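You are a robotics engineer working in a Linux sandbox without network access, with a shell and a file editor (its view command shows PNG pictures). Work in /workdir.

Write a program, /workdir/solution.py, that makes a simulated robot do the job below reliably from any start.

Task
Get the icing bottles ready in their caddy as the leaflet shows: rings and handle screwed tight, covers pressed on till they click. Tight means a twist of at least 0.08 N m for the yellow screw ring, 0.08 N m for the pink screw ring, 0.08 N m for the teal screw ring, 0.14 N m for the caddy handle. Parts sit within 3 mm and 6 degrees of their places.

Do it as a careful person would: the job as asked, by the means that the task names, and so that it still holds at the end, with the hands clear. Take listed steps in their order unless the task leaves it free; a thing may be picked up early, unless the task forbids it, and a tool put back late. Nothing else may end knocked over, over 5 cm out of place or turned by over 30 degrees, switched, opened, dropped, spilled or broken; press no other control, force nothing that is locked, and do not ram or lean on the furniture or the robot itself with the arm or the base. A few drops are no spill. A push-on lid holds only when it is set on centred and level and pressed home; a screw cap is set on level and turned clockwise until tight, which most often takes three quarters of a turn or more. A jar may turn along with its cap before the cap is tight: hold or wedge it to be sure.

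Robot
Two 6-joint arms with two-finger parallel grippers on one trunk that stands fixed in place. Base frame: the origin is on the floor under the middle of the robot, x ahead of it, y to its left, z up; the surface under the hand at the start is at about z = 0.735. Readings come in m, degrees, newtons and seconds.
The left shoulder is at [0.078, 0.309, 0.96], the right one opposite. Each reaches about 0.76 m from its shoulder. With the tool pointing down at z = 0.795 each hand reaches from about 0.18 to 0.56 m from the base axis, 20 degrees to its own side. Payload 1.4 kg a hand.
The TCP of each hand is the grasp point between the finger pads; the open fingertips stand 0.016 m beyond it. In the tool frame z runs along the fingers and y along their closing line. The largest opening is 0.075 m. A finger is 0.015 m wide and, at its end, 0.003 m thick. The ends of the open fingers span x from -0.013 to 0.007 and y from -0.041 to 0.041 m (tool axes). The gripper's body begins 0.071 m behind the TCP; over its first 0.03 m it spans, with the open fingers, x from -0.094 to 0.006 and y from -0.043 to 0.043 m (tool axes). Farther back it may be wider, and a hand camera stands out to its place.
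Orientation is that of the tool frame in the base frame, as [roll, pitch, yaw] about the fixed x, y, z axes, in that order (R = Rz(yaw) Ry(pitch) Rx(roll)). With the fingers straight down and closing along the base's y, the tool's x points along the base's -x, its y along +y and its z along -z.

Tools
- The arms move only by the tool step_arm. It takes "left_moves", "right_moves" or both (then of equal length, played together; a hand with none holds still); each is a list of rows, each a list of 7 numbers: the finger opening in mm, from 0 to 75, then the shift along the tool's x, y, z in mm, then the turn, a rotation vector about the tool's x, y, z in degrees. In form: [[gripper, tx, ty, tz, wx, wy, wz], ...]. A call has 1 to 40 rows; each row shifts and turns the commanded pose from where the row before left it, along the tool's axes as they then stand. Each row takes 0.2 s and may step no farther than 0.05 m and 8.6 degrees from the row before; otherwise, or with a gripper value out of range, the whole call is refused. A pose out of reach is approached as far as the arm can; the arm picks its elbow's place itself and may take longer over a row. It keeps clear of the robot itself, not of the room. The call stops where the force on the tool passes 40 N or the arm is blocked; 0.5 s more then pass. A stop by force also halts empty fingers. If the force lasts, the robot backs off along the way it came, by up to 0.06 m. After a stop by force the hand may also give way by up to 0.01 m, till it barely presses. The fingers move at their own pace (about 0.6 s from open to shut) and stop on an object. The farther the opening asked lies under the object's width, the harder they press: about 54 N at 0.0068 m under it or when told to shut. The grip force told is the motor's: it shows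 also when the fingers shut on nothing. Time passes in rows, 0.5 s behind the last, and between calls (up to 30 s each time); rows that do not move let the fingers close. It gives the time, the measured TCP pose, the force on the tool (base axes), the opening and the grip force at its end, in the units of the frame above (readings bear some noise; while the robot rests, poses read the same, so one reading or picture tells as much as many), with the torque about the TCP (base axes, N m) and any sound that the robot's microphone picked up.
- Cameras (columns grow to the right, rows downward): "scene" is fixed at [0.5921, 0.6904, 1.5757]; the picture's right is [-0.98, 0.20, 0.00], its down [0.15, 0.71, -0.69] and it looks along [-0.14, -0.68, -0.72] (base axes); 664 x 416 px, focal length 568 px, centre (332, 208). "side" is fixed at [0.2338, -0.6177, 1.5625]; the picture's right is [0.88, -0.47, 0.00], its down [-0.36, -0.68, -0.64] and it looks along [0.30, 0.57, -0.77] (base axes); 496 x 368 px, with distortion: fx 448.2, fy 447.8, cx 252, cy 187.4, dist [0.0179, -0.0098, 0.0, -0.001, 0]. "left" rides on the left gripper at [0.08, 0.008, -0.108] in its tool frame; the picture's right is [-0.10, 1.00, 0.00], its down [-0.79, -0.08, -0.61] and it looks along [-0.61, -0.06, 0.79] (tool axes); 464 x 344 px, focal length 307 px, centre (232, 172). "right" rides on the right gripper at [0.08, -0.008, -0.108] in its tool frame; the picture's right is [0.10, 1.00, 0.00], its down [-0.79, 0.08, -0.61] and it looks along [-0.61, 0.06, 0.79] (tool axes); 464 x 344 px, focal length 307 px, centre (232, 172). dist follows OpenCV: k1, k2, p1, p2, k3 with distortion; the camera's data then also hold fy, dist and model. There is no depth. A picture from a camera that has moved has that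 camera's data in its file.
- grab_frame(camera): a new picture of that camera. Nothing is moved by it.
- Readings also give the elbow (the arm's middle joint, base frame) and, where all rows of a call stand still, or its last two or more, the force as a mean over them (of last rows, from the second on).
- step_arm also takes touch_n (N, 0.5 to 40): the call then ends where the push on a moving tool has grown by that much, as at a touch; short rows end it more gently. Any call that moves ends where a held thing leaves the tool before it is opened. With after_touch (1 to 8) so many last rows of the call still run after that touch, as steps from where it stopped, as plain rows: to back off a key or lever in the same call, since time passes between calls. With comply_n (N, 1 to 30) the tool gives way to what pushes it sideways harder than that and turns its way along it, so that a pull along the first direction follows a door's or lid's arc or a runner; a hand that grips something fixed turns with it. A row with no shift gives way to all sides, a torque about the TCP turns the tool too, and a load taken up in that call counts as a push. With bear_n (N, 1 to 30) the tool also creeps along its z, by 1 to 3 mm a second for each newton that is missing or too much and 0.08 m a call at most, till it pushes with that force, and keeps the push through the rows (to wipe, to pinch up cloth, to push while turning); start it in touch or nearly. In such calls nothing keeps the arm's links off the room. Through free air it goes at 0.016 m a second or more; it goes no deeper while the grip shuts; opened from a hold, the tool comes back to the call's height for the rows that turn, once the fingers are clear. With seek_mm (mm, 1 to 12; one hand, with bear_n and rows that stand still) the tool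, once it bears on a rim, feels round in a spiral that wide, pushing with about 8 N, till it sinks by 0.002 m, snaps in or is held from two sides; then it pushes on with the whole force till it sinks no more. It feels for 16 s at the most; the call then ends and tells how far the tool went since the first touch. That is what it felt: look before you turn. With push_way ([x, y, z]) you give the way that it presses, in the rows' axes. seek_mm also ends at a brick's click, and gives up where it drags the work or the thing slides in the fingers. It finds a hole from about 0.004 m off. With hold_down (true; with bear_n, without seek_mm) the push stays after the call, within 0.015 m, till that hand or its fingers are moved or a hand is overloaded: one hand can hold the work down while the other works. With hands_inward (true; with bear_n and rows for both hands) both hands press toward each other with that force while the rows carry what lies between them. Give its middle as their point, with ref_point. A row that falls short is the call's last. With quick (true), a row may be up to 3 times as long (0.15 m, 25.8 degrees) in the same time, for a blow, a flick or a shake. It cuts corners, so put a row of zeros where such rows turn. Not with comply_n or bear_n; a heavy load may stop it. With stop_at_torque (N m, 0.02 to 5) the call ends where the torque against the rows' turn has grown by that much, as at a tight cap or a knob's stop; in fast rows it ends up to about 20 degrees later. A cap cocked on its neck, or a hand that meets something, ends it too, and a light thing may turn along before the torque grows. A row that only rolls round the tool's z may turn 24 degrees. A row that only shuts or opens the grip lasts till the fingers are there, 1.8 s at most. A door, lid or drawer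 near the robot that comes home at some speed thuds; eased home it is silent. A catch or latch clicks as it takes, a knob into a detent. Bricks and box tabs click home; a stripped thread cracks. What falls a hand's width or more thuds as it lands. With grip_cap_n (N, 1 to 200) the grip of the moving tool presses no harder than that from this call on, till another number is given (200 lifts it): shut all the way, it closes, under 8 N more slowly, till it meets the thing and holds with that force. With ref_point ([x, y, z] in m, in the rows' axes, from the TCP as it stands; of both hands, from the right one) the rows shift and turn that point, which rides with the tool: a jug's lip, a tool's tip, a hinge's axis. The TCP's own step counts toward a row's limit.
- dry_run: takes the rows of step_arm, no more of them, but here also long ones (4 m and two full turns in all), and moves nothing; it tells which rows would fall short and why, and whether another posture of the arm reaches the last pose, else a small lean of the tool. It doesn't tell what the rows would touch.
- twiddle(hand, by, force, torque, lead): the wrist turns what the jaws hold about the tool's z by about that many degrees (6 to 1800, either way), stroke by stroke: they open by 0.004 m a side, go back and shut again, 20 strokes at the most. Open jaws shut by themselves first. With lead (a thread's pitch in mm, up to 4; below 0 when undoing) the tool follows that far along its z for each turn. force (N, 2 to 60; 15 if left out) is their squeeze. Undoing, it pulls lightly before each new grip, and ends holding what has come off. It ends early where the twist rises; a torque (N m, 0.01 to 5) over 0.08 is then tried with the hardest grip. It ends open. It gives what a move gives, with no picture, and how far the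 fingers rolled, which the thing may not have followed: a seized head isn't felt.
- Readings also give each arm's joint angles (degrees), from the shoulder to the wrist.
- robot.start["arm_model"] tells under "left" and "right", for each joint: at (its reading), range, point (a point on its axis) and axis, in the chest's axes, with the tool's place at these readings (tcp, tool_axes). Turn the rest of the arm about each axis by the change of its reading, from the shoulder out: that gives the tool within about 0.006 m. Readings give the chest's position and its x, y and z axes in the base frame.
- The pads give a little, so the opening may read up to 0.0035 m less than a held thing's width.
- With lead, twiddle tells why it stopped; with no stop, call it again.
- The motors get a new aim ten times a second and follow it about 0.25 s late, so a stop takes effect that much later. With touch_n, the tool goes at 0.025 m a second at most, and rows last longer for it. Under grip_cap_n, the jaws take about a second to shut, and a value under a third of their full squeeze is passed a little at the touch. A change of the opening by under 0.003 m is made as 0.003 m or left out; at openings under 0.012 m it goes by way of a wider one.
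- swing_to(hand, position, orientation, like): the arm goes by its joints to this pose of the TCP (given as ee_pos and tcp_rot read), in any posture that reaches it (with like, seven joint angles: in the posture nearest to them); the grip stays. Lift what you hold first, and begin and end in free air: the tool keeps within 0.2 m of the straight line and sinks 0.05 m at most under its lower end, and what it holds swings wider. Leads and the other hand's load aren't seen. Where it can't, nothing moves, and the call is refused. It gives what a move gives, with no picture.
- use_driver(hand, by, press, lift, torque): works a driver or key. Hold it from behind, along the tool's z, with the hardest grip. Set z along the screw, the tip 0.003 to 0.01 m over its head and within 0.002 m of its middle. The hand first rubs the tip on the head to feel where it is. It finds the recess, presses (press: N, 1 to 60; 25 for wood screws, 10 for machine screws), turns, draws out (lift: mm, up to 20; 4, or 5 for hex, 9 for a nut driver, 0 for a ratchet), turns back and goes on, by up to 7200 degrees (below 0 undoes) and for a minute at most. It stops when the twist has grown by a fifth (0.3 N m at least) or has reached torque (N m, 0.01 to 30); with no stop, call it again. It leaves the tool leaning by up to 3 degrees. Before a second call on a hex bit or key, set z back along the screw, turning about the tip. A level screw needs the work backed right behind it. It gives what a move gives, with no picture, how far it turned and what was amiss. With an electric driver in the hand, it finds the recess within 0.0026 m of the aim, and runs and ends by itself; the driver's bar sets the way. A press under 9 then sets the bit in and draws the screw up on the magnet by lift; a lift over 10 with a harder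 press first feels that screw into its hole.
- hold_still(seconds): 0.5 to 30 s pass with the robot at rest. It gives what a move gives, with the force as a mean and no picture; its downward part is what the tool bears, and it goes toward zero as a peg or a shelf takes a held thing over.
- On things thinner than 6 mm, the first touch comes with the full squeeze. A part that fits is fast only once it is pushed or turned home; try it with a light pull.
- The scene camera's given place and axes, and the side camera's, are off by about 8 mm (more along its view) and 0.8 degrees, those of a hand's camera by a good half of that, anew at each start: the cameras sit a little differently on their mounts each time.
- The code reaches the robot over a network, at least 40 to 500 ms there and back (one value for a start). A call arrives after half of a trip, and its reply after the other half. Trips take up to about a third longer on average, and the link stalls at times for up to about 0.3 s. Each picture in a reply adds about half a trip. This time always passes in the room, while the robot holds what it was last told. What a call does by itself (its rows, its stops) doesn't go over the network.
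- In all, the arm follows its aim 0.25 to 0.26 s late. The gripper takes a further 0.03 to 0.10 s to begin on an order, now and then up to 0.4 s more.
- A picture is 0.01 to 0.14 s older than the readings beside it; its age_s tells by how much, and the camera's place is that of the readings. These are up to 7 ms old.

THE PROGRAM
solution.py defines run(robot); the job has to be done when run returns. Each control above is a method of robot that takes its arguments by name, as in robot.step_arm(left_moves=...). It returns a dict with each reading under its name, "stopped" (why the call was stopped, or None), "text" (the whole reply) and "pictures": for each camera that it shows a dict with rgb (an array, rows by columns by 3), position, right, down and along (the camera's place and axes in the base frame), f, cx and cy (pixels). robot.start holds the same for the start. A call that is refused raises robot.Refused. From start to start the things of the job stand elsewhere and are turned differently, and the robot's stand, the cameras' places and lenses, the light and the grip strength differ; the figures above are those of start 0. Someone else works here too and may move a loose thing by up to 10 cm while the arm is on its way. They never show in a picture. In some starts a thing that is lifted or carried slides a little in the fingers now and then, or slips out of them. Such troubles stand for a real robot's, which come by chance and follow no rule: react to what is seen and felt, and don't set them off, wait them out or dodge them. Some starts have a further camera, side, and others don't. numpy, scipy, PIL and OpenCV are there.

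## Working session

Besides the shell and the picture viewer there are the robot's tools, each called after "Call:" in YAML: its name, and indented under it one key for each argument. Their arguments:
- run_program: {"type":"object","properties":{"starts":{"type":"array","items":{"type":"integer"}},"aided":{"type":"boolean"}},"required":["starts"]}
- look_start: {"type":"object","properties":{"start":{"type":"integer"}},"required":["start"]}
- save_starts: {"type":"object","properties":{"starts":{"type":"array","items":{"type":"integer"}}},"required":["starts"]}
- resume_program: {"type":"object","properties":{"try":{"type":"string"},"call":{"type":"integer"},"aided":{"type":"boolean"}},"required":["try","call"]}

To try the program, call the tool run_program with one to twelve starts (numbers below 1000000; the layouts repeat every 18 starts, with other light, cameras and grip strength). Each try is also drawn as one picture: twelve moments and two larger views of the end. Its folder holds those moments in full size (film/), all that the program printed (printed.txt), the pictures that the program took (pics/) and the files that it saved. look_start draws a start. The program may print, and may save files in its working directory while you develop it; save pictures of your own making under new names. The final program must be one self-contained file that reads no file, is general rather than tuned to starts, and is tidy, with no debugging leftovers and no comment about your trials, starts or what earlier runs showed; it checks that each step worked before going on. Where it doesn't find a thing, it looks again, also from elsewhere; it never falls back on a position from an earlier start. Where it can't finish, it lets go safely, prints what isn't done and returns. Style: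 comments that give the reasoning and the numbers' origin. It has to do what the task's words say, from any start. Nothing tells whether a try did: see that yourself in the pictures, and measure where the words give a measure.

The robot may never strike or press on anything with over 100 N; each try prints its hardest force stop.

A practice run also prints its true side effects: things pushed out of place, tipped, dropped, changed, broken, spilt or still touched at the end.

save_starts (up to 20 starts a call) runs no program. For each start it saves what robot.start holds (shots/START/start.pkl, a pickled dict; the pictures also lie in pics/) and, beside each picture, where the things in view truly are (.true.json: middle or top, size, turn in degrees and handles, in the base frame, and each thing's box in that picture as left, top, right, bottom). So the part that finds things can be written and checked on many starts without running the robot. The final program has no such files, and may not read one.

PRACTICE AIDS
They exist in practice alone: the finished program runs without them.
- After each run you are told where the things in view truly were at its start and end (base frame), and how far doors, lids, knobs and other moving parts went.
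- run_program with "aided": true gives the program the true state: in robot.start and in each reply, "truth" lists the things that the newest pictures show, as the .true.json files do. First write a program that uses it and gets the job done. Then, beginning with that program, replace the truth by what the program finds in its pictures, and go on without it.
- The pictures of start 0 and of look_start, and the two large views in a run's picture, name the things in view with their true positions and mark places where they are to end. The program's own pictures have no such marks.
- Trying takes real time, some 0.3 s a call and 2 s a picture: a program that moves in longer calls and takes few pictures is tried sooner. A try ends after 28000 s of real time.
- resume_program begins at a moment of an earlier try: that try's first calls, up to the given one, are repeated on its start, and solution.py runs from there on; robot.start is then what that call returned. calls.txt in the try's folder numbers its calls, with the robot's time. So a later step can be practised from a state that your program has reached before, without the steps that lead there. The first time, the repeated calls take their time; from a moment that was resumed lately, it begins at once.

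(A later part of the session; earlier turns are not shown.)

```bash
cd /workdir; cat src/d_room.py src/e_parts.py src/f_find.py
```

```text
# ---------------------------------------------------------------- keeping clear of things

FAR = 0.05
# The robot itself refuses to bring its arms nearer to each other than about 55 mm between these balls.
ARM_GAP = 0.075


def gap_to_posts(balls, posts):
    """The least gap, up to FAR, between each set of balls and the posts.

    A post is a prism on the table over a line with a margin round it: (x0, y0, x1, y1, margin, z of its top).
    """
    x, y, z, radius = balls.reshape(-1, 4).T
    gap = np.full(len(x), FAR)
    for x0, y0, x1, y1, margin, top in posts:
        ex, ey = x1 - x0, y1 - y0
        span = margin + radius + FAR
        near = np.nonzero((z - radius < top + FAR) & (np.abs(x - x0 - ex / 2) < span + abs(ex) / 2)
                          & (np.abs(y - y0 - ey / 2) < span + abs(ey) / 2))[0]
        dx, dy, above = x[near] - x0, y[near] - y0, z[near] - top
        t = np.clip((dx * ex + dy * ey) / (ex * ex + ey * ey + 1e-12), 0, 1)
        beside = np.hypot(dx - t * ex, dy - t * ey) - margin
        distance = np.where((beside > 0) & (above > 0), np.hypot(beside, above), np.maximum(beside, above))
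        gap[near] = np.minimum(gap[near], distance - radius[near])
    return gap.reshape(balls.shape[:-1]).min(-1)


def height(balls):
    return (balls[..., Z] - balls[..., 3]).min(-1) - TABLE_Z


def gap_between(balls, fixed):
    gap = np.full(balls.shape[:-2], np.inf)
    for ball in fixed:
        gap = np.minimum(gap, (norm(balls[..., :3] - ball[:3]) - balls[..., 3]).min(-1) - ball[3])
    return gap


def bulk_of(arm, q=None):
    """Balls that cover an arm with its fingers and its load, as it stands or in given postures."""
    q = arm.q if q is None else q
    held = [carried(arm.in_hand, arm.load.balls)] if arm.load else []
    return np.concatenate([arm_balls(arm.chain, q), carried(arm.chain.fk(q), np.vstack([finger_balls(max(arm.width, arm.opening))] + held))], -2)


def between(a, b):
    return np.linspace(a, b, math.ceil(np.abs(b - a).max() / (2 * DEG)) + 2)


def raised(chain, q, level):
    """The postures that lift the tool straight up to a level, drawn in toward the shoulder where reach runs out."""
    T, path = chain.fk(q), [q]
    need = min(joint_room(q), 3 * DEG) - DEG
    inward = unit((chain.base - T)[:3, 3] * (1, 1, 0)) * np.arange(0, 0.03, 0.001)[:, None]
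    count = math.ceil((level - T[Z, 3]) / 0.01)
    for rise in [(level - T[Z, 3]) / max(count, 1)] * count:
        options = shift(inward[:, X], inward[:, Y], rise) @ T
        postures = chain.ik(options)
        good = np.nonzero(joint_room(postures) >= need)[0]
        if not len(good):
            break
        T = options[good[0]]
        path.append(postures[good[0]])


# The robot's own stand: the slab that carries the arms, and the post behind its middle.
STAND = [(0.07, -0.36, 0.07, 0.36, 0.1, 0.89), (0, -0.05, 0, 0.05, 0.1, 2.0)]
# Until the table has been looked over: anything up to 0.145 m tall may stand on it, the leaflets begin 0.7 m ahead,
# and there are taller things off to the right.
UNSEEN = [(0.5, -1, 0.5, 1, 0.4, 0.88), (0.95, -1, 0.95, 1, 0.25, 1.1), (0.2, -0.68, 0.6, -0.68, 0.2, 0.94)]


class Trouble(Exception):
    """A step didn't work out; it is tried anew from what a fresh look shows."""


class Room:
    """The arms and what stands round them."""

    def __init__(self, robot):
        self.arms = [Arm(robot, "left", -1), Arm(robot, "right", 1)]
        self.parts, self.fixtures, self.free_table, self.margin = [], None, None, 45 * MM
        self.doubts = []

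    def other(self, arm):
        return self.arms[arm is self.arms[0]]

    def posts(self, but=()):
        if self.fixtures is None:
            return STAND + UNSEEN
        but = list(but) + [arm.load for arm in self.arms]
        # The heights of things well beyond the parts aren't known, so the arms keep out of there.
        places = np.array([part.middle for part in self.parts])
        far, right = max(0.7, places[:, X].max() + 0.035) + 0.25, min(-0.5, places[:, Y].min() - 0.14) - 0.2
        walls = [(far, -1, far, 1, 0.25, 1.1), (0.2, right, 0.6, right, 0.2, 0.94)]
        return STAND + walls + self.fixtures + self.doubts + [post for part in self.parts if part not in but for post in part.posts]

    def clearance(self, arm, q):
        balls = bulk_of(arm, q)
        return np.minimum(gap_to_posts(balls, self.posts()), height(balls))

    def home(self, arm):
        """A posture out of the other arm's way, high over the table's corner."""
        return arm.plain.ik(shift(0.27, -0.42 * arm.side, 1.02) @ leaning(-0.5 * arm.side, 0))

    def route(self, arm, goal):
        """Up, across and down, as low as is clear. Posts have no overhangs, so the way up from a clear pose is clear."""
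        if np.isnan(goal).any():
            raise Trouble(f"the {arm.hand} arm doesn't reach there")
        routes = []
        for level in min(arm.T[Z, 3], arm.chain.fk(goal)[Z, 3]) + np.arange(0, 0.4, 0.02):
            up, down = raised(arm.chain, arm.q, level), raised(arm.chain, goal, level)
            across = between(up[-1], down[-1])
            routes.append((self.clearance(arm, across).min(), [leg for leg in (up, across, down[::-1]) if len(leg) > 1]))
            if routes[-1][0] >= self.margin:
                break
        widest = max(gap for gap, _ in routes)
        if widest < 0.3 * self.margin:
            raise Trouble(f"no clear way for the {arm.hand} arm")
        return next(legs for gap, legs in routes if gap >= min(self.margin, widest - 2 * MM))

    def apart(self, arm, postures):
        """Whether an arm keeps clear of the other one in all these postures."""
        return gap_between(bulk_of(arm, postures), bulk_of(self.other(arm))).min() > ARM_GAP

    def make_way(self, arm, postures):
        if not self.apart(arm, postures):
            other = self.other(arm)
            self.follow(other, self.route(other, self.home(other)))

    def travel(self, arm, goal):
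        legs = self.route(arm, goal)
        self.make_way(arm, np.vstack(legs))
        self.follow(arm, legs)

    def follow(self, arm, legs):
        arm.more_lag[:], arm.tool.local = 0, np.eye(4)
        for leg in legs:
            if not arm.sure and self.clearance(arm, arm.q) >= self.margin:
                arm.swing(arm.read)
            if not arm.drive(paced(arm.chain, leg, 0.6 if arm.load else 1)):
                raise Trouble(f"the {arm.hand} arm was stopped on its way: {arm.reply['stopped']}")
        if stretch(arm.chain, arm.q) > 1.25:
            arm.settle()

    def views(self, arm, target, row, distances):
        """Clear postures in which a point shows at a row of the hand's picture, with the camera's place in each."""
        heading, zenith, distance = grid(np.arange(0, 360, 10) * DEG, np.arange(-10, 86, 6) * DEG, distances)
        ray = arm.camera.local[:3, :3] @ unit([0, (row - 172) / 307, 1])
        T = leaning(heading, zenith - math.atan2(-ray[X], ray[Z]))
        eyes = target - apply(T, ray) * distance[:, None]
        T[:, :3, 3] = eyes - apply(T, arm.camera.local[:3, 3])
        q = arm.chain.ik(T)
        good = joint_room(q) > 5 * DEG
        good[good] = self.clearance(arm, q[good]) > self.margin
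        return q[good], eyes[good]


# ---------------------------------------------------------------- the parts

# Sizes (mm) come from outlines fitted to close pictures. Each part's z runs along its axis, from the face it sits on.
# The leaflet's view from above gives the pockets' colours, with the brush's hole toward -y.
POCKETS = {"pink": (0, 52), "yellow": (-45.03, -26), "teal": (45.03, -26)}
BRUSH_HOLE = (0, -68)
# The caddy is a disc on 3 mm feet; its pockets are 22 mm deep.
CADDY_TOP, POCKET_FLOOR = 30, 8


def shape_of(kind, colour):
    if kind == "caddy":
        return ([Piece(lathe([(94, 3), (94, CADDY_TOP)], 72), "brown"),
                 Piece(lathe([(6.4, CADDY_TOP - 0.3)], 20, BRUSH_HOLE), "dark", UP),
                 Piece(lathe([(3.7, CADDY_TOP), (3.7, 41), (3, 42)], 12), "any")]
                + [Piece(octagons([(22.8, 3.3, CADDY_TOP - 0.3)], at), "any", UP) for at in POCKETS.values()])
    if kind == "bottle":
        return [Piece(octagons([(21, 4.5, 0), (21.9, 4.5, 1), (21.9, 4.5, 73.5), (19.5, 5, 77.5), (14, 4, 81)]), colour),
                Piece(lathe([(11.9, 81), (11.9, 93.8)], 24), "white"), Piece(lathe([(7.6, 92.5), (7.3, 99), (6.4, 102)], 20), "any")]
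    if kind == "nozzle":
        return [Piece(lathe([(10.85, 0), (10.85, 0.8)], 24), "any"), Piece(lathe([(9.1, 0.3), (9, 14), (5.95, 24.5), (2.4, 33.7)], 24), "any")]
    if kind == "ring":
        return [Piece(lathe([(16.2, 0), (16.2, 15.5), (15.6, 16)], 28), colour), Piece(lathe([(9.45, 16)], 20), "any", UP),
                Piece(lathe([(13, 0)], 20), "any", -UP)]
    if kind == "cover":
        return [Piece(lathe([(12.15, 0), (12.15, 13.6), (8.6, 29.4), (6.5, 31)], 24), "white"), Piece(lathe([(10, 0)], 20), "dark", -UP)]
    if kind == "handle":
        return [Piece(lathe([(7.9, 0), (7.9, 15.8), (5.87, 18.5)], 16), "any"), Piece(lathe([(5.87, 5), (5.87, 150)], 16), "any"),
                Piece(lathe([(10.3, 136.6), (14.6, 141.4), (14.6, 156), (8.8, 163)], 20), "brown")]
    return [Piece(lathe([(5.55, 0), (5.55, 66.7)], 16), "blue"), Piece(lathe([(5.35, 66), (5.35, 85.9)], 16), "any"),
            Piece(lathe([(4.4, 85), (5.3, 94), (1.6, 107)], 16), "any")]


def lying(height, tilt):
    return shift(0, 0, height * MM) @ turn(Y, tilt * DEG)


# The ways each kind can rest on the table, the usual one first, with the turn about the vertical after which it looks the same.
STANDING = np.eye(4)
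RESTS = {
    "caddy": [(STANDING, 360)],
    "bottle": [(STANDING, 90), (lying(22, 90), 360)],
    "nozzle": [(STANDING, 0), (lying(10.7, 98.5), 360)],
    "ring": [(STANDING, 0), (lying(16, 180), 0), (lying(16.2, 90), 360)],
    "cover": [(lying(12.06, 97), 360), (STANDING, 0)],
    "handle": [(lying(7.9, 87.3), 360)],
    "brush": [(shift(0, 0, 5 * MM), 0), (lying(5.5, 90), 360)],
}


def marks_of(kind, colour):
    """Points on a part and what a picture shows there. The first group's patch of colour is what betrays the part."""
    marks = {
        "caddy": [("brown", lathe([(88, CADDY_TOP), (88, 7)], 10)), ("edge", lathe([(6.4, CADDY_TOP)], 6, BRUSH_HOLE)),
                  ("edge", [(x + a, y + b, CADDY_TOP) for x, y in POCKETS.values() for s in (-22.8, 22.8) for t in (-14, 0, 14)
                            for a, b in ((s, t), (t, s))])],
        "bottle": [(colour, octagons([(19.5, 4, 3), (19.5, 4, 70)])), ("white", lathe([(9, 90)], 4))],
        "nozzle": [("grey", lathe([(10, 0.8)], 10)), ("spot", [(0, 0, 33.5)])],
        "ring": [(colour, lathe([(14, 2), (14, 14)], 8))],
        "cover": [("white", lathe([(9.8, 4), (9.8, 13), (6, 28)], 6))],
        "handle": [("brown", lathe([(11.5, 143), (11.5, 157)], 6)), ("grey", lathe([(3, z) for z in range(4, 135, 16)], 2))],
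        "brush": [("blue", lathe([(3, 36), (3, 50), (3, 63)], 4)), ("grey", lathe([(2, 75), (2, 95)], 3))],
    }[kind]
    return [(look, np.array(points, float) * MM) for look, points in marks]


# What each kind weighs (N), from how far it pulls the arm down.
WEIGHTS = {"bottle": 2.0, "handle": 0.8}


class Part(Frame):
    """One thing of the job. Its parent is a spot on the table, the tool that holds it or the part it sits on."""

    def __init__(self, kind, colour=None):
        super().__init__(np.eye(4), None, shape_of(kind, colour))
        self.kind, self.colour, self.marks = kind, colour, marks_of(kind, colour)
        self.name, self.weight, self.rest = f"{colour} {kind}" if colour else kind, WEIGHTS.get(kind, 0), None
        self.fresh = False
        # Each solid piece as a cylinder about the axis: its lower end, upper end and radius.
        self.spans = np.array([(piece.corners[:, Z].min(), piece.corners[:, Z].max(), norm(piece.corners[:, :2]).max())
                               for piece in self.shape if piece.planes is not None])
        self.length, self.width = self.spans[:, 1].max(), 2 * self.spans[:, 2].max()
        self.balls = np.array([(0, 0, z, radius) for low, high, radius in self.spans
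                               for z in np.linspace(low, high, 2 * math.ceil((high - low) / radius / 2) + 1)[1::2]])

    @property
    def middle(self):
        return apply(self.T, UP * self.length / 2)

    @property
    def posts(self):
        T, posts = self.T, []
        for low, high, radius in self.spans:
            a, b = apply(T, UP * low), apply(T, UP * high)
            inset = (b - a) * min(0.5, radius / (high - low) / 2)
            posts.append((*(a + inset)[:2], *(b - inset)[:2], radius, max(a[Z], b[Z]) + radius * norm(T[:2, Z])))
        return posts

    def attach(self, parent, local, mm=0, deg=0):
        self.parent, self.local, self.rest = parent, local, None
        self.shape = [piece for piece in self.shape if piece.look]
        self.expect(mm, deg)

    def shade(self):
        """Near the hand white turns grey or black, so from now on any edge counts."""
        for piece in self.shape:
            piece.look = "any" if piece.look == "white" else piece.look

    def lay(self, spot, rest, mm=4.0):
        """Let it rest at a spot on the table, where fits may slide it and, unless it is round, turn it."""
        local, period = RESTS[self.kind][rest]
        self.attach(Frame(spot, mm=(mm, mm, 0.3), deg=(0, 0, 2 * mm * (period > 0))), local)
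        self.rest = rest
        if self.kind == "brush" and rest == 0:
            # The brush's stand hides its lowest 31 mm.
            self.shape.append(Piece(lathe([(18, -5), (18, 31)], 8), None))
        return self


# ---------------------------------------------------------------- finding parts in pictures

WORK_AREA = np.array([(0.12, -0.62), (0.86, 0.62)])


def shows(pic, look, uv):
    return pick(pic.map(look), uv) / 255 * ((uv > 0) & (uv < pic.size - 1)).all(-1)


def marks_seen(pic, part, poses):
    """For each of many poses, 0 to 1: how well the picture bears out the part's marks."""
    return np.mean([shows(pic, look, pic.project(apply(poses, points))[0]).mean(1) for look, points in part.marks], 0)


def patches(pic, part, rest):
    """Places on the table where a patch in the picture has the colour and about the size of the part."""
    look, points = part.marks[0]
    points = apply(RESTS[part.kind][rest][0], points)
    size = norm(points[:, None] - points).max()
    mask = cv2.morphologyEx((pic.map(look) > 128).astype(np.uint8), cv2.MORPH_CLOSE, np.ones((3, 3)))
    _, _, stats, centres = cv2.connectedComponentsWithStats(mask)
    places = pic.on_level(centres, TABLE_Z + points[:, Z].mean())
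    depth = pic.project(places)[1]
    span = stats[:, 2:4].max(1) * depth / pic.f / size
    good = ((stats[:, 4] >= 5) & (depth < 0.65) & (span > 0.35) & (span < 2.2)
            & (places[:, :2] > WORK_AREA[0]).all(1) & (places[:, :2] < WORK_AREA[1]).all(1))
    return places[good][in_sight(pic, places[good], pic.hiders)]


def guesses(pictures, part, rest, place):
    """The few spots near a place where the part's marks fit best, each turned in a clearly different way."""
    local, period = RESTS[part.kind][rest]
    points = apply(local, part.marks[0][1])
    centre = points.mean(0)
    far = max(norm((apply(local, marks) - centre)[:, :2]).max() for _, marks in part.marks)
    steps = np.linspace(-1, 1, 11) * (0.006 + 0.15 * norm(points - centre).max())
    x, y, yaw = grid(place[X] + steps, place[Y] + steps, np.arange(0, period * DEG + 1e-6, min(15 * DEG, 0.005 / far)))
    spots = shift(x, y, TABLE_Z) @ turn(Z, yaw) @ shift(*-centre[:2])
    score = np.mean([marks_seen(pic, part, spots @ local) for pic in pictures], 0)
    enough, period = max(0.35, score.max() - 0.12), max(period, 1) * DEG
    for _ in range(4):
        best = score.argmax()
        if score[best] >= enough:
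            yield spots[best]
        score = score * (np.abs(wrap(yaw - yaw[best], period)) > period / 9)


def proof(pic, part, support, others):
    """0 to 1: how well a picture agrees with the part's outline and colours, and shows the table round it."""
    P, N, _ = outline(pic, part, others)
    if len(P) < 16:
        return 0.0
    uv, depth = pic.project(apply(part.T, P))
    beyond = uv + N * np.maximum(4, 4 * MM * pic.f / depth)[:, None]
    bare = in_sight(pic, pic.on_level(beyond, TABLE_Z), [part] + list(others) + pic.hiders)
    ground = shows(pic, "table", beyond) + (part.kind == "brush") * shows(pic, "brown", beyond)
    around = (ground[bare].sum() + 1) / (bare.sum() + 2)
    return (support.mean() * marks_seen(pic, part, part.T[None])[0]) ** 0.5 * around


def candidates(pictures, kind, colour, others, rests=(0,)):
    """Every distinct thing in the pictures that might be such a part, as (proof, part), the best first."""
    found, probe = [], Part(kind, colour)
    for rest in rests:
        seen = [(pic, place) for pic in pictures for place in patches(pic, probe, rest)
                if not any(covers(other, place) for other in others)]
        seen.sort(key=lambda entry: norm(entry[0].eye - entry[1]))
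        while seen:
            same = [norm(place - seen[0][1]) < 0.012 + 0.1 * probe.width for _, place in seen]
            group = [entry for entry, near in zip(seen, same) if near][:3]
            seen = [entry for entry, near in zip(seen, same) if not near]
            for spot in guesses([pic for pic, _ in group], probe, rest, np.mean([place for _, place in group], 0)):
                part = Part(kind, colour).lay(spot, rest)
                fit([(pic, part) for pic, _ in group], others, (6, 3))
                views = [pic for pic in pictures if in_sight(pic, apply(part.T, part.marks[0][1]), pic.hiders).mean() > 0.5]
                pairs = [(pic, part) for pic in sorted(views, key=lambda pic: norm(pic.eye - part.middle))[:4]]
                proofs = [proof(pic, part, support, others) for (pic, _), support in zip(pairs, fit(pairs, others, (3,)))]
                found.append((np.mean(sorted(proofs)[-2:] or 0), part))
    distinct = []
    for score, part in sorted(found, key=lambda entry: -entry[0]):
        if all(norm(part.middle - old.middle) > 0.018 for _, old in distinct):
            distinct.append((score, part))
    return distinct


def covers(part, place):
    """Whether a place lies within the part's footprint."""
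    return gap_to_posts(np.array([[place[X], place[Y], TABLE_Z, 0]]), part.posts) < 0
```

```bash
cd /workdir; cat src/g_survey.py src/h_plan.py
```

```text
# ---------------------------------------------------------------- getting to know the robot and the table

# How far the joints' zeros differ from their readings (deg), judged from fits at many starts of the robot.
JOINT_ERRORS = np.radians([0.6, 0.5, 0.9, 1.8, 1.5, 2.5])
KIT = ([("bottle", colour, 1) for colour in POCKETS] + [("brush", None, 1), ("handle", None, 1)]
       + [("ring", colour, 1) for colour in POCKETS] + [("cover", None, 3), ("nozzle", None, 3)])
# The least proof that counts as having found a part. Right finds mostly score twice this.
ENOUGH = {"caddy": 0.3, "bottle": 0.2, "brush": 0.17, "handle": 0.25, "ring": 0.33, "cover": 0.33, "nozzle": 0.3}
CELL = 4 * MM


def cells_in(low, high, spacing):
    return np.column_stack(grid(np.arange(low[X], high[X], spacing), np.arange(low[Y], high[Y], spacing), TABLE_Z))


def in_order(arm, postures):
    """The postures, each time the one nearest to where the arm is."""
    postures = list(postures)
    while postures:
        yield postures.pop(int(np.argmin([np.abs(q - arm.q).max() for q in postures])))


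def covering_views(room, cells, count, used=()):
    """For each free arm, postures whose pictures together show the cells well, each from several places and none as in used."""
    x, y, z, heading, lean = grid(np.arange(0.2, 0.6, 0.05), np.arange(-0.5, 0.51, 0.06), (0.95, 0.99, 1.04),
                                  np.arange(-75, 76, 25) * DEG, np.arange(-40, 21, 15) * DEG)
    options, cameras = [], []
    free = [arm for arm in room.arms if not arm.load]
    for arm in free:
        q = arm.chain.ik(shift(x, y, z) @ leaning(heading, lean))
        q = q[joint_room(q) > 5 * DEG]
        q = q[room.clearance(arm, q) > room.margin]
        options += [(arm, posture) for posture in q]
        cameras.append(arm.chain.fk(q) @ arm.camera.local)
    cameras = np.vstack(cameras)
    eyes, Q = cameras[:, :3, 3], apply(inv(cameras), cells)
    u, v = np.moveaxis(Q[..., :2] / np.maximum(Q[..., 2:], MM) * 307, -1, 0)
    # Shut fingers hide a wedge that begins 40 pixels above the picture's middle.
    worth = (np.abs(u) < 210) & (np.abs(v) < 150) & (np.abs(u) > 0.66 * (v + 65))
    worth = worth * ramp(-norm(Q), -0.55, -0.3) * ramp((eyes[:, Z:] - TABLE_Z) / norm(Q), 0.4, 0.7)
    need, fresh, chosen = np.ones(len(cells)), np.ones(len(eyes)), []
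    for eye in used:
        fresh *= 0.5 + 0.5 * ramp(norm(eyes - eye), 0.02, 0.08)
    for _ in range(count):
        best = (worth @ need ** 2 * fresh).argmax()
        need *= 1 - 0.5 * worth[best]
        fresh *= 0.4 + 0.6 * ramp(norm(eyes - eyes[best]), 0.02, 0.1)
        chosen.append(options[best])
    return {arm: [q for owner, q in chosen if owner is arm] for arm in free}


def look_over(room, cells, count, used=(), finger_pictures=None):
    """Pictures that show the cells. With finger_pictures, a few with the fingers apart are added to that list."""
    pictures = []
    for arm, postures in covering_views(room, cells, count, used).items():
        openings = [] if finger_pictures is None else [60 * MM, 12 * MM, 28 * MM, 44 * MM, FULL_OPENING]
        for q in in_order(arm, postures):
            room.travel(arm, q)
            if openings:
                arm.set_fingers(openings.pop())
                finger_pictures.append((arm.snap(), arm.tool))
            if arm.opening > 0:
                arm.set_fingers(0)
            pictures.append(arm.snap())
    return pictures


def look_round(room, arm, target):
    """Seven pictures of a place from postures that differ as much as they can in every joint."""
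    q, eyes = room.views(arm, target, 100, np.arange(0.24, 0.45, 0.03))
    distance = norm(eyes - target)
    zenith = np.arccos((eyes - target)[:, Z] / distance)
    chosen = []
    for _ in range(7):
        novelty = np.min([np.abs(q - old).sum(1) for old in chosen], 0) if chosen else -2 * zenith
        chosen.append(q[(3 * distance - 0.7 * novelty + 4 * np.maximum(zenith - 55 * DEG, 0)).argmin()])
    pictures = []
    for posture in in_order(arm, chosen):
        room.travel(arm, posture)
        pictures.append(arm.snap())
    return pictures


def caddy_in(pictures):
    """The caddy as the one picture that shows it best has it, or None."""
    found = [entry for pic in pictures for entry in candidates([pic], "caddy", None, [])[:1]]
    score, caddy = max(found, key=lambda entry: entry[0], default=(0, None))
    return caddy if score > ENOUGH["caddy"] else None


def adjust(room, pairs, others, reaches):
    """Fit the arms' and cameras' errors together with the parts' places."""
    for arm in room.arms:
        arm.chain.sigma = JOINT_ERRORS
        arm.camera.expect(2, 0.4)
    support = fit(pairs + room.finger_pairs, others, reaches)
    for arm in room.arms:
        arm.chain.sigma = np.zeros(6)
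        arm.camera.expect()
    return support[:len(pairs)]


def calibrate(room, pictures):
    """Find the caddy, and from it how each arm's joints are off. Returns the caddy and its pictures."""
    for _ in range(3):
        caddy = caddy_in(pictures[::-1][:30])
        target = caddy.middle if caddy else np.array([0.5, 0, TABLE_Z])
        views = [pic for arm in room.arms for pic in look_round(room, arm, target)]
        caddy, pictures = caddy_in(views), pictures + views
        if caddy:
            caddy.parent.expect((30, 30, 0.3), (0, 0, 8))
            support = adjust(room, [(pic, caddy) for pic in views], (), (40, 30, 20, 14, 10, 6, 6, 3, 2))
            if np.median([s.mean() if len(s) else 0 for s in support]) > 0.3:
                caddy.parent.expect((4, 4, 0.3), (0, 0, 3))
                return caddy, views
    raise Trouble("the caddy was not found")


def best_views(pictures, part, others, count):
    seen = [pic for pic in pictures if in_sight(pic, part.middle[None], pic.hiders + [p for p in others if p is not part])[0]]
    return sorted(seen, key=lambda pic: norm(pic.eye - part.middle))[:count]


def find_kit(pictures, caddy):
    """The parts that the pictures show, and the names of those they don't."""
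    parts, missing = [caddy], []
    for kind, colour, count in KIT:
        # Things of another kit lie farther off, so of two likely finds the one nearer to the caddy is preferred.
        found = [(score - max(0, norm(part.middle - caddy.middle) - 0.42), part)
                 for score, part in candidates(pictures, kind, colour, parts)]
        found = [part for score, part in sorted(found, key=lambda entry: -entry[0]) if score > ENOUGH[kind]][:count]
        parts += found
        missing += [Part(kind, colour).name] * (count - len(found))
    return parts, missing


def map_table(room, pictures):
    """Note where the table is free, and put posts where something stands that is no part of the job."""
    cells = cells_in(*WORK_AREA, CELL)
    shape = len(set(cells[:, X])), len(set(cells[:, Y]))
    bare = np.zeros(len(cells))
    for pic in pictures:
        uv, depth = pic.project(cells)
        bare = np.maximum(bare, shows(pic, "table", uv) * (depth > 0.1) * (depth < 0.7))
    posts = [post for part in room.parts if part.kind != "brush" for post in part.posts]
    under_parts = gap_to_posts(np.column_stack([cells, 0 * bare])[:, None], posts) < 10 * MM
    free = cv2.morphologyEx(((bare > 0.6) | under_parts).reshape(shape).astype(np.uint8), cv2.MORPH_CLOSE, np.ones((3, 3)))
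    _, labels, stats, _ = cv2.connectedComponentsWithStats(cv2.morphologyEx(free, cv2.MORPH_OPEN, np.ones((5, 5))))
    free = (labels == 1 + stats[1:, 4].argmax()).astype(np.uint8)
    room.free_table = CELL * cv2.distanceTransform(np.pad(free, 1), cv2.DIST_L2, 5)[1:-1, 1:-1]
    table = cv2.fillConvexPoly(0 * free, cv2.convexHull(cv2.findNonZero(np.uint8(room.free_table > 0.025))), 1)
    clutter = cv2.morphologyEx(cv2.dilate(table, np.ones((5, 5))) * (1 - free), cv2.MORPH_OPEN, np.ones((3, 3)))
    room.fixtures = []
    for contour in cv2.findContours(clutter, cv2.RETR_EXTERNAL, cv2.CHAIN_APPROX_SIMPLE)[0]:
        corners = WORK_AREA[0] + CELL * cv2.boxPoints(cv2.minAreaRect(contour))[:, ::-1]
        short, long = sorted(corners[[1, 3]] - corners[0], key=norm)
        middle, half = corners.mean(0), (long - unit(long) * norm(short) * 0.8) / 2
        # The leaflets lie behind the far wall. Of the rest the brush's stand is the tallest near the parts, at 36 mm.
        if middle[X] < 0.72:
            room.fixtures.append((*(middle - half), *(middle + half), norm(short) / 2 + CELL / 2, TABLE_Z + 0.038))


def survey(room):
    """Calibrate, find every part and map the table."""
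    for arm in room.arms:
        arm.swing(arm.read)
    cells, room.finger_pairs = cells_in((0.2, -0.5), (0.79, 0.51), 0.03), []
    pictures = look_over(room, cells, 18, finger_pictures=room.finger_pairs)
    for arm in room.arms:
        own = [pic for pic in pictures if pic.frame.frame is arm.camera]
        arm.gain = white_balance(own)
        for pic in own:
            pic.gain = np.float32(arm.gain)
    fit(room.finger_pairs, reaches=(30, 20, 12, 8, 5, 3, 2))
    caddy, views = calibrate(room, pictures)
    pictures += views
    for attempt in range(3):
        if attempt:
            pictures += look_over(room, cells, 10, [pic.eye for pic in pictures])
        with held_fast(pic.frame.parent for pic in pictures):
            room.parts, missing = find_kit(pictures, caddy)
        if not missing:
            break
    pairs = [(pic, part) for part in room.parts for pic in best_views(pictures, part, room.parts, 14 if part is caddy else 5)]
    adjust(room, pairs, room.parts, (4, 3, 2))
    map_table(room, pictures)
    room.margin = 25 * MM
    return missing


# ---------------------------------------------------------------- choosing how to hold a part

# Grips across each kind: how far along its axis, the part's width there (mm) and the point of the pads.
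GRIPS = {
    "bottle": [(62, 44, DEEP)],
    "nozzle": [(11.5, 17.9, SHALLOW), (7, 18.1, TIP)],
    "ring": [(11.5, 32.4, SHALLOW), (4.5, 32.4, SHALLOW), (8, 32.4, TIP)],
    "cover": [(11.5, 24.3, SHALLOW), (5, 24.3, TIP), (17, 23.3, TIP)],
    "handle": [(149, 29.2, SHALLOW)],
    "brush": [(56, 11.1, SHALLOW), (78, 10.7, SHALLOW), (58, 11.1, TIP)],
}
# The rests in which a part may be put down on its way, to be taken anew.
WAY_RESTS = {"bottle": (0, 1), "nozzle": (0,), "ring": (0, 2), "cover": (0, 1), "handle": (0,), "brush": (1,)}
FINGER_GAP = 7 * MM
# Costs are about 1 for an easy pose and 4 for a tight one; putting a part down on the way costs this much more.
DETOUR = 2.5


class Holds:
    """Poses of the tool relative to a part, up to a turn about the part's axis, with the part's width between the pads."""

    def __init__(self, part, holder=None):
        holds = [(shift(0, 0, along * MM) @ leaning(0, lean), width * MM, pad)
                 for along, width, pad in GRIPS[part.kind] for lean in np.arange(-180, 180, 4) * DEG]
        if part.kind == "cover":
            # Held by its ends, a cover can be taken with the hand leaning across it.
            holds.append((shift(0, 0, part.length / 2) @ turn(X, math.pi / 2), part.length, TIP))
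        holds = [(pose @ shift(*np.multiply(pad, -MM)), width, 2.0 * (pad == TIP)) for pose, width, pad in holds]
        holds = [hold for hold in holds if gap_between(carried(hold[0], BODY_BALLS), part.balls) > 3 * MM]
        if holder:
            # A part that is held as planned but for a few millimetres can go where it was planned to.
            planned = inv(shift(*PADS) @ part.local)
            slip = step_of(inv(shift(*PADS)) @ part.parent.local)
            near = norm(slip[:3]) < 6 * MM and norm(slip[3:]) < 12 * DEG
            holds += [(planned, holder.width, 8 if near else 60), (inv(holder.in_hand), holder.width, 0)]
        self.poses, self.width, self.cost = (np.array(column) for column in zip(*holds))
        self.spins = np.arange(0, 360, 90 if part.kind == "bottle" else 10) * DEG


def pose_costs(arm, tools, widths, posts, lift):
    """How awkward each tool pose is, with the fingers open round a part; infinite if it can't be had or lifted from."""
    q = arm.chain.ik(tools)
    cost, room = np.full(len(q), np.inf), joint_room(q)
    rows = room > 2 * DEG
    room[rows] = np.minimum(room[rows], joint_room(arm.chain.ik(shift(0, 0, lift) @ tools[rows])) + DEG)
    for width in set(widths):
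        rows = np.nonzero((room > 2 * DEG) & (widths == width))[0]
        bulk, fingers = arm_balls(arm.chain, q[rows]), carried(tools[rows], finger_balls(width + 2 * FINGER_GAP))
        above = (height(bulk) > 2 * MM) & (height(fingers) > 0.5 * MM)
        rows, bulk, fingers = rows[above], bulk[above], fingers[above]
        gap = np.minimum(gap_to_posts(np.concatenate([bulk, fingers], 1), posts), height(bulk) + 2 * MM)
        lean = np.arccos(-tools[rows, Z, Z])
        cost[rows] = (np.where(gap > 2.5 * MM, 5 / (1 + (gap / (6 * MM)) ** 2), np.inf) + 3 / (1 + (room[rows] / (5 * DEG)) ** 2)
                      + (lean / (45 * DEG)) ** 2 + 8 * tools[rows, Z, Y] ** 2)
    return cost


class Grips:
    """Every way in which either arm can hold a part at each of some spots. local is the part's pose at a spot."""

    def __init__(self, room, holds, spots, local, posts, lift, allowed=True):
        tools = local @ turn(Z, holds.spins) @ holds.poses[:, None]
        self.hold, spin = np.nonzero((np.abs(tools[..., Z, Y]) < 0.36) & (tools[..., Z, Z] < 0.1) & np.reshape(allowed, (-1, 1)))
        self.tools = spots[:, None] @ tools[self.hold, spin]
        self.spin, self.holds = holds.spins[spin], holds
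        self.cost = self.costs_with(room, posts, lift, self.tools)

    def costs_with(self, room, posts, lift, tools):
        widths = np.tile(self.holds.width[self.hold], len(tools))
        cost = [pose_costs(arm, tools.reshape(-1, 4, 4), widths, posts, lift) for arm in room.arms]
        return np.reshape(cost, (2,) + tools.shape[:2]) + self.holds.cost[self.hold] / 2

    def by_hold(self):
        """The least cost for each arm, spot and hold."""
        return np.stack([self.cost[..., self.hold == k].min(-1, initial=np.inf) for k in range(len(self.holds.width))], -1)

    def best(self, arm, hold, spot_costs=0):
        """The cost and the tool pose of the best way for one arm and hold, counting a further cost for each spot."""
        cost = np.where(self.hold == hold, self.cost[arm] + np.reshape(spot_costs, (-1, 1)), np.inf)
        return (cost.min(), self.tools[np.unravel_index(cost.argmin(), cost.shape)]) if cost.size else (np.inf, None)


def free_spots(room, part, rest):
    """Spots in the open, within easy reach, for a part in one of its rests."""
    local, period = RESTS[part.kind][rest]
    cells = cells_in((0.27, -0.36), (0.63, 0.37), 0.03)
    gap = gap_to_posts(np.column_stack([cells, np.full(len(cells), 0.03)])[:, None], room.posts([part]))
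    cells = cells[np.argsort(-gap + 0.02 * norm(cells[:, :2] - (0.42, 0)))[:140]]
    which, yaw = grid(np.arange(len(cells)), np.arange(0, max(period, 1), 15 if period < 360 else 20) * DEG)
    grip = apply(local, UP * GRIPS[part.kind][0][0] * MM)
    spots = shift(*cells[which].T) @ turn(Z, yaw) @ shift(*-grip[:2])
    balls = carried(spots @ local, part.balls)
    i, j = np.moveaxis(np.clip((balls[..., :2] - WORK_AREA[0]) / CELL, 0, np.array(room.free_table.shape) - 1).astype(int), -1, 0)
    good = (room.free_table[i, j] > balls[..., 3] + 0.02).all(1) & (gap_to_posts(balls, room.posts([part])) > 0.02)
    # Of many spots a spread-out few will do.
    kept = np.unique(which[good])
    return spots[good & np.isin(which, kept[::math.ceil(len(kept) / 30) or 1])]


class Plan:
    """The cheapest way from where a part is to its seat, if need be by way of places on the table.

    For a part that lies free it gives the arm, the tool's pose and the width to grip; for a held part the tool's pose
    at which to let go, and whether that is at the seat (rest is None) or on the table.
    """

    def __init__(self, room, part, seat):
        holder = next((arm for arm in room.arms if arm.load is part), None)
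        holds = Holds(part, holder)
        final = seat.grips(room, holds)
        onward = final.by_hold()[:, 0]
        if holder:
            start = np.full(onward.shape, np.inf)
            start[room.arms.index(holder), -2:] = 0
        else:
            pull = 0.04 if part.kind == "brush" else 0.015
            beneath = seat.stack if part.rest is None else []
            here = Grips(room, holds, np.eye(4)[None], part.T, room.posts([part] + beneath), pull)
            start = here.by_hold()[:, 0]
        ends = [(final, 0, None)]
        if (start + onward).min() > DETOUR + 2.5:
            stops = {rest: Grips(room, holds, free_spots(room, part, rest), RESTS[part.kind][rest][0], room.posts([part]), 0.015)
                     for rest in WAY_RESTS[part.kind]}
            costs = {rest: stop.by_hold() for rest, stop in stops.items()}
            for _ in range(3):
                values = {rest: (cost + onward[:, None]).min((0, 2)) + DETOUR for rest, cost in costs.items()}
                for rest, cost in costs.items():
                    onward = np.minimum(onward, (cost + values[rest][:, None]).min(1, initial=np.inf))
            ends += [(stops[rest], values[rest], rest) for rest in stops]
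        self.cost = (start + onward).min()
        if np.isinf(self.cost):
            raise Trouble(f"no way was found to take the {part.name} to its place")
        index, hold = np.unravel_index((start + onward).argmin(), start.shape)
        self.arm, self.width = room.arms[index], holds.width[hold]
        (_, self.tool), self.rest = min(((grips.best(index, hold, value), rest) for grips, value, rest in ends), key=lambda end: end[0][0])
        self.then = self.tool @ inv(holds.poses[hold])
        if not holder:
            self.tool = here.best(index, hold)[1]


# For each kind, in mm over the foot of what bears it: where its foot comes to rest when it is set on, the top of what it
# has to be lowered past, and where the close fit begins.
LEVELS = {"bottle": (POCKET_FLOOR, CADDY_TOP, CADDY_TOP), "nozzle": (94, 102, 102), "ring": (92, 127.7, 95),
          "cover": (100.5, 127.7, 108), "handle": (35.4, 42, 42), "brush": (POCKET_FLOOR, CADDY_TOP, CADDY_TOP)}
# The threads: how far they turn from being set on to their end (deg), and how far they draw the part down (mm).
THREADS = {"ring": (1695, 8.6), "handle": (1440, 5.4)}
FIRST_STROKE = 50 * DEG


class Seat(Frame):
    """Where a part belongs, on the caddy or on a bottle. It is lowered into it from depth above; the close fit begins at rim.

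    stack is what stands beneath it. fast tells that the part needs no more screwing or pressing.
    """

    def __init__(self, part, parent, at=(0, 0), stack=()):
        level, top, rim = np.multiply(LEVELS[part.kind], MM)
        super().__init__(shift(*np.multiply(at, MM), level), parent)
        self.part, self.depth, self.rim, self.stack = part, top - level, rim - level, list(stack)
        self.thread, self.travel = np.multiply(THREADS.get(part.kind, (0, 0)), (DEG, MM))
        self.turned, self.fast = 0.0, False

    @property
    def filled(self):
        return self.part.parent is self

    def grips(self, room, holds):
        """The fingers have to stay above the part's foot, and a hand near level can't be lined up by its wrist."""
        fingers = carried(holds.poses, finger_balls(0.02))
        upright = (-holds.poses[:, Z, Z] > (-0.1 if self.part.kind == "handle" else 0.4)) & (np.abs(holds.poses[:, Z, Y]) < 0.2)
        allowed = upright & ((fingers[..., Z] - fingers[..., 3]).min(1) > 0.5 * MM)
        posts, lift = room.posts([self.part] + self.stack), self.depth + 0.01
        grips = Grips(room, holds, self.T[None], np.eye(4), posts, lift, allowed)
        if self.thread:
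            # What is screwed on gets its first turn in the same grip, so that the thread has it when the fingers open.
            for angle in (FIRST_STROKE / 2, FIRST_STROKE):
                turned = self.T @ turn(Z, -angle) @ inv(self.T) @ grips.tools
                grips.cost = np.maximum(grips.cost, grips.costs_with(room, posts, 0, turned))
        return grips


def seats_in_order(parts):
    """The leaflet's steps: bottles, nozzles, rings, covers, handle, brush. Nozzles and covers fit any bottle."""
    kinds = {kind: [part for part in parts if part.kind == kind] for kind in RESTS}
    caddy, bottles = kinds["caddy"][0], {part.colour: part for part in kinds["bottle"]}
    # The far bottle is served first, while nothing yet stands on those before it.
    colours = sorted(bottles, key=lambda colour: -apply(caddy.T, np.r_[POCKETS[colour], 0] * MM)[X])
    seats = [Seat(bottles[colour], caddy, POCKETS[colour]) for colour in colours]
    stacks = [[bottles[colour]] for colour in colours]
    for layer in (kinds["nozzle"], sorted(kinds["ring"], key=lambda ring: colours.index(ring.colour)), kinds["cover"]):
        for part, stack in zip(layer, stacks):
            seats.append(Seat(part, stack[0], stack=stack))
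            stack.append(part)
    return seats + [Seat(kinds["handle"][0], caddy), Seat(kinds["brush"][0], caddy, BRUSH_HOLE)]
```

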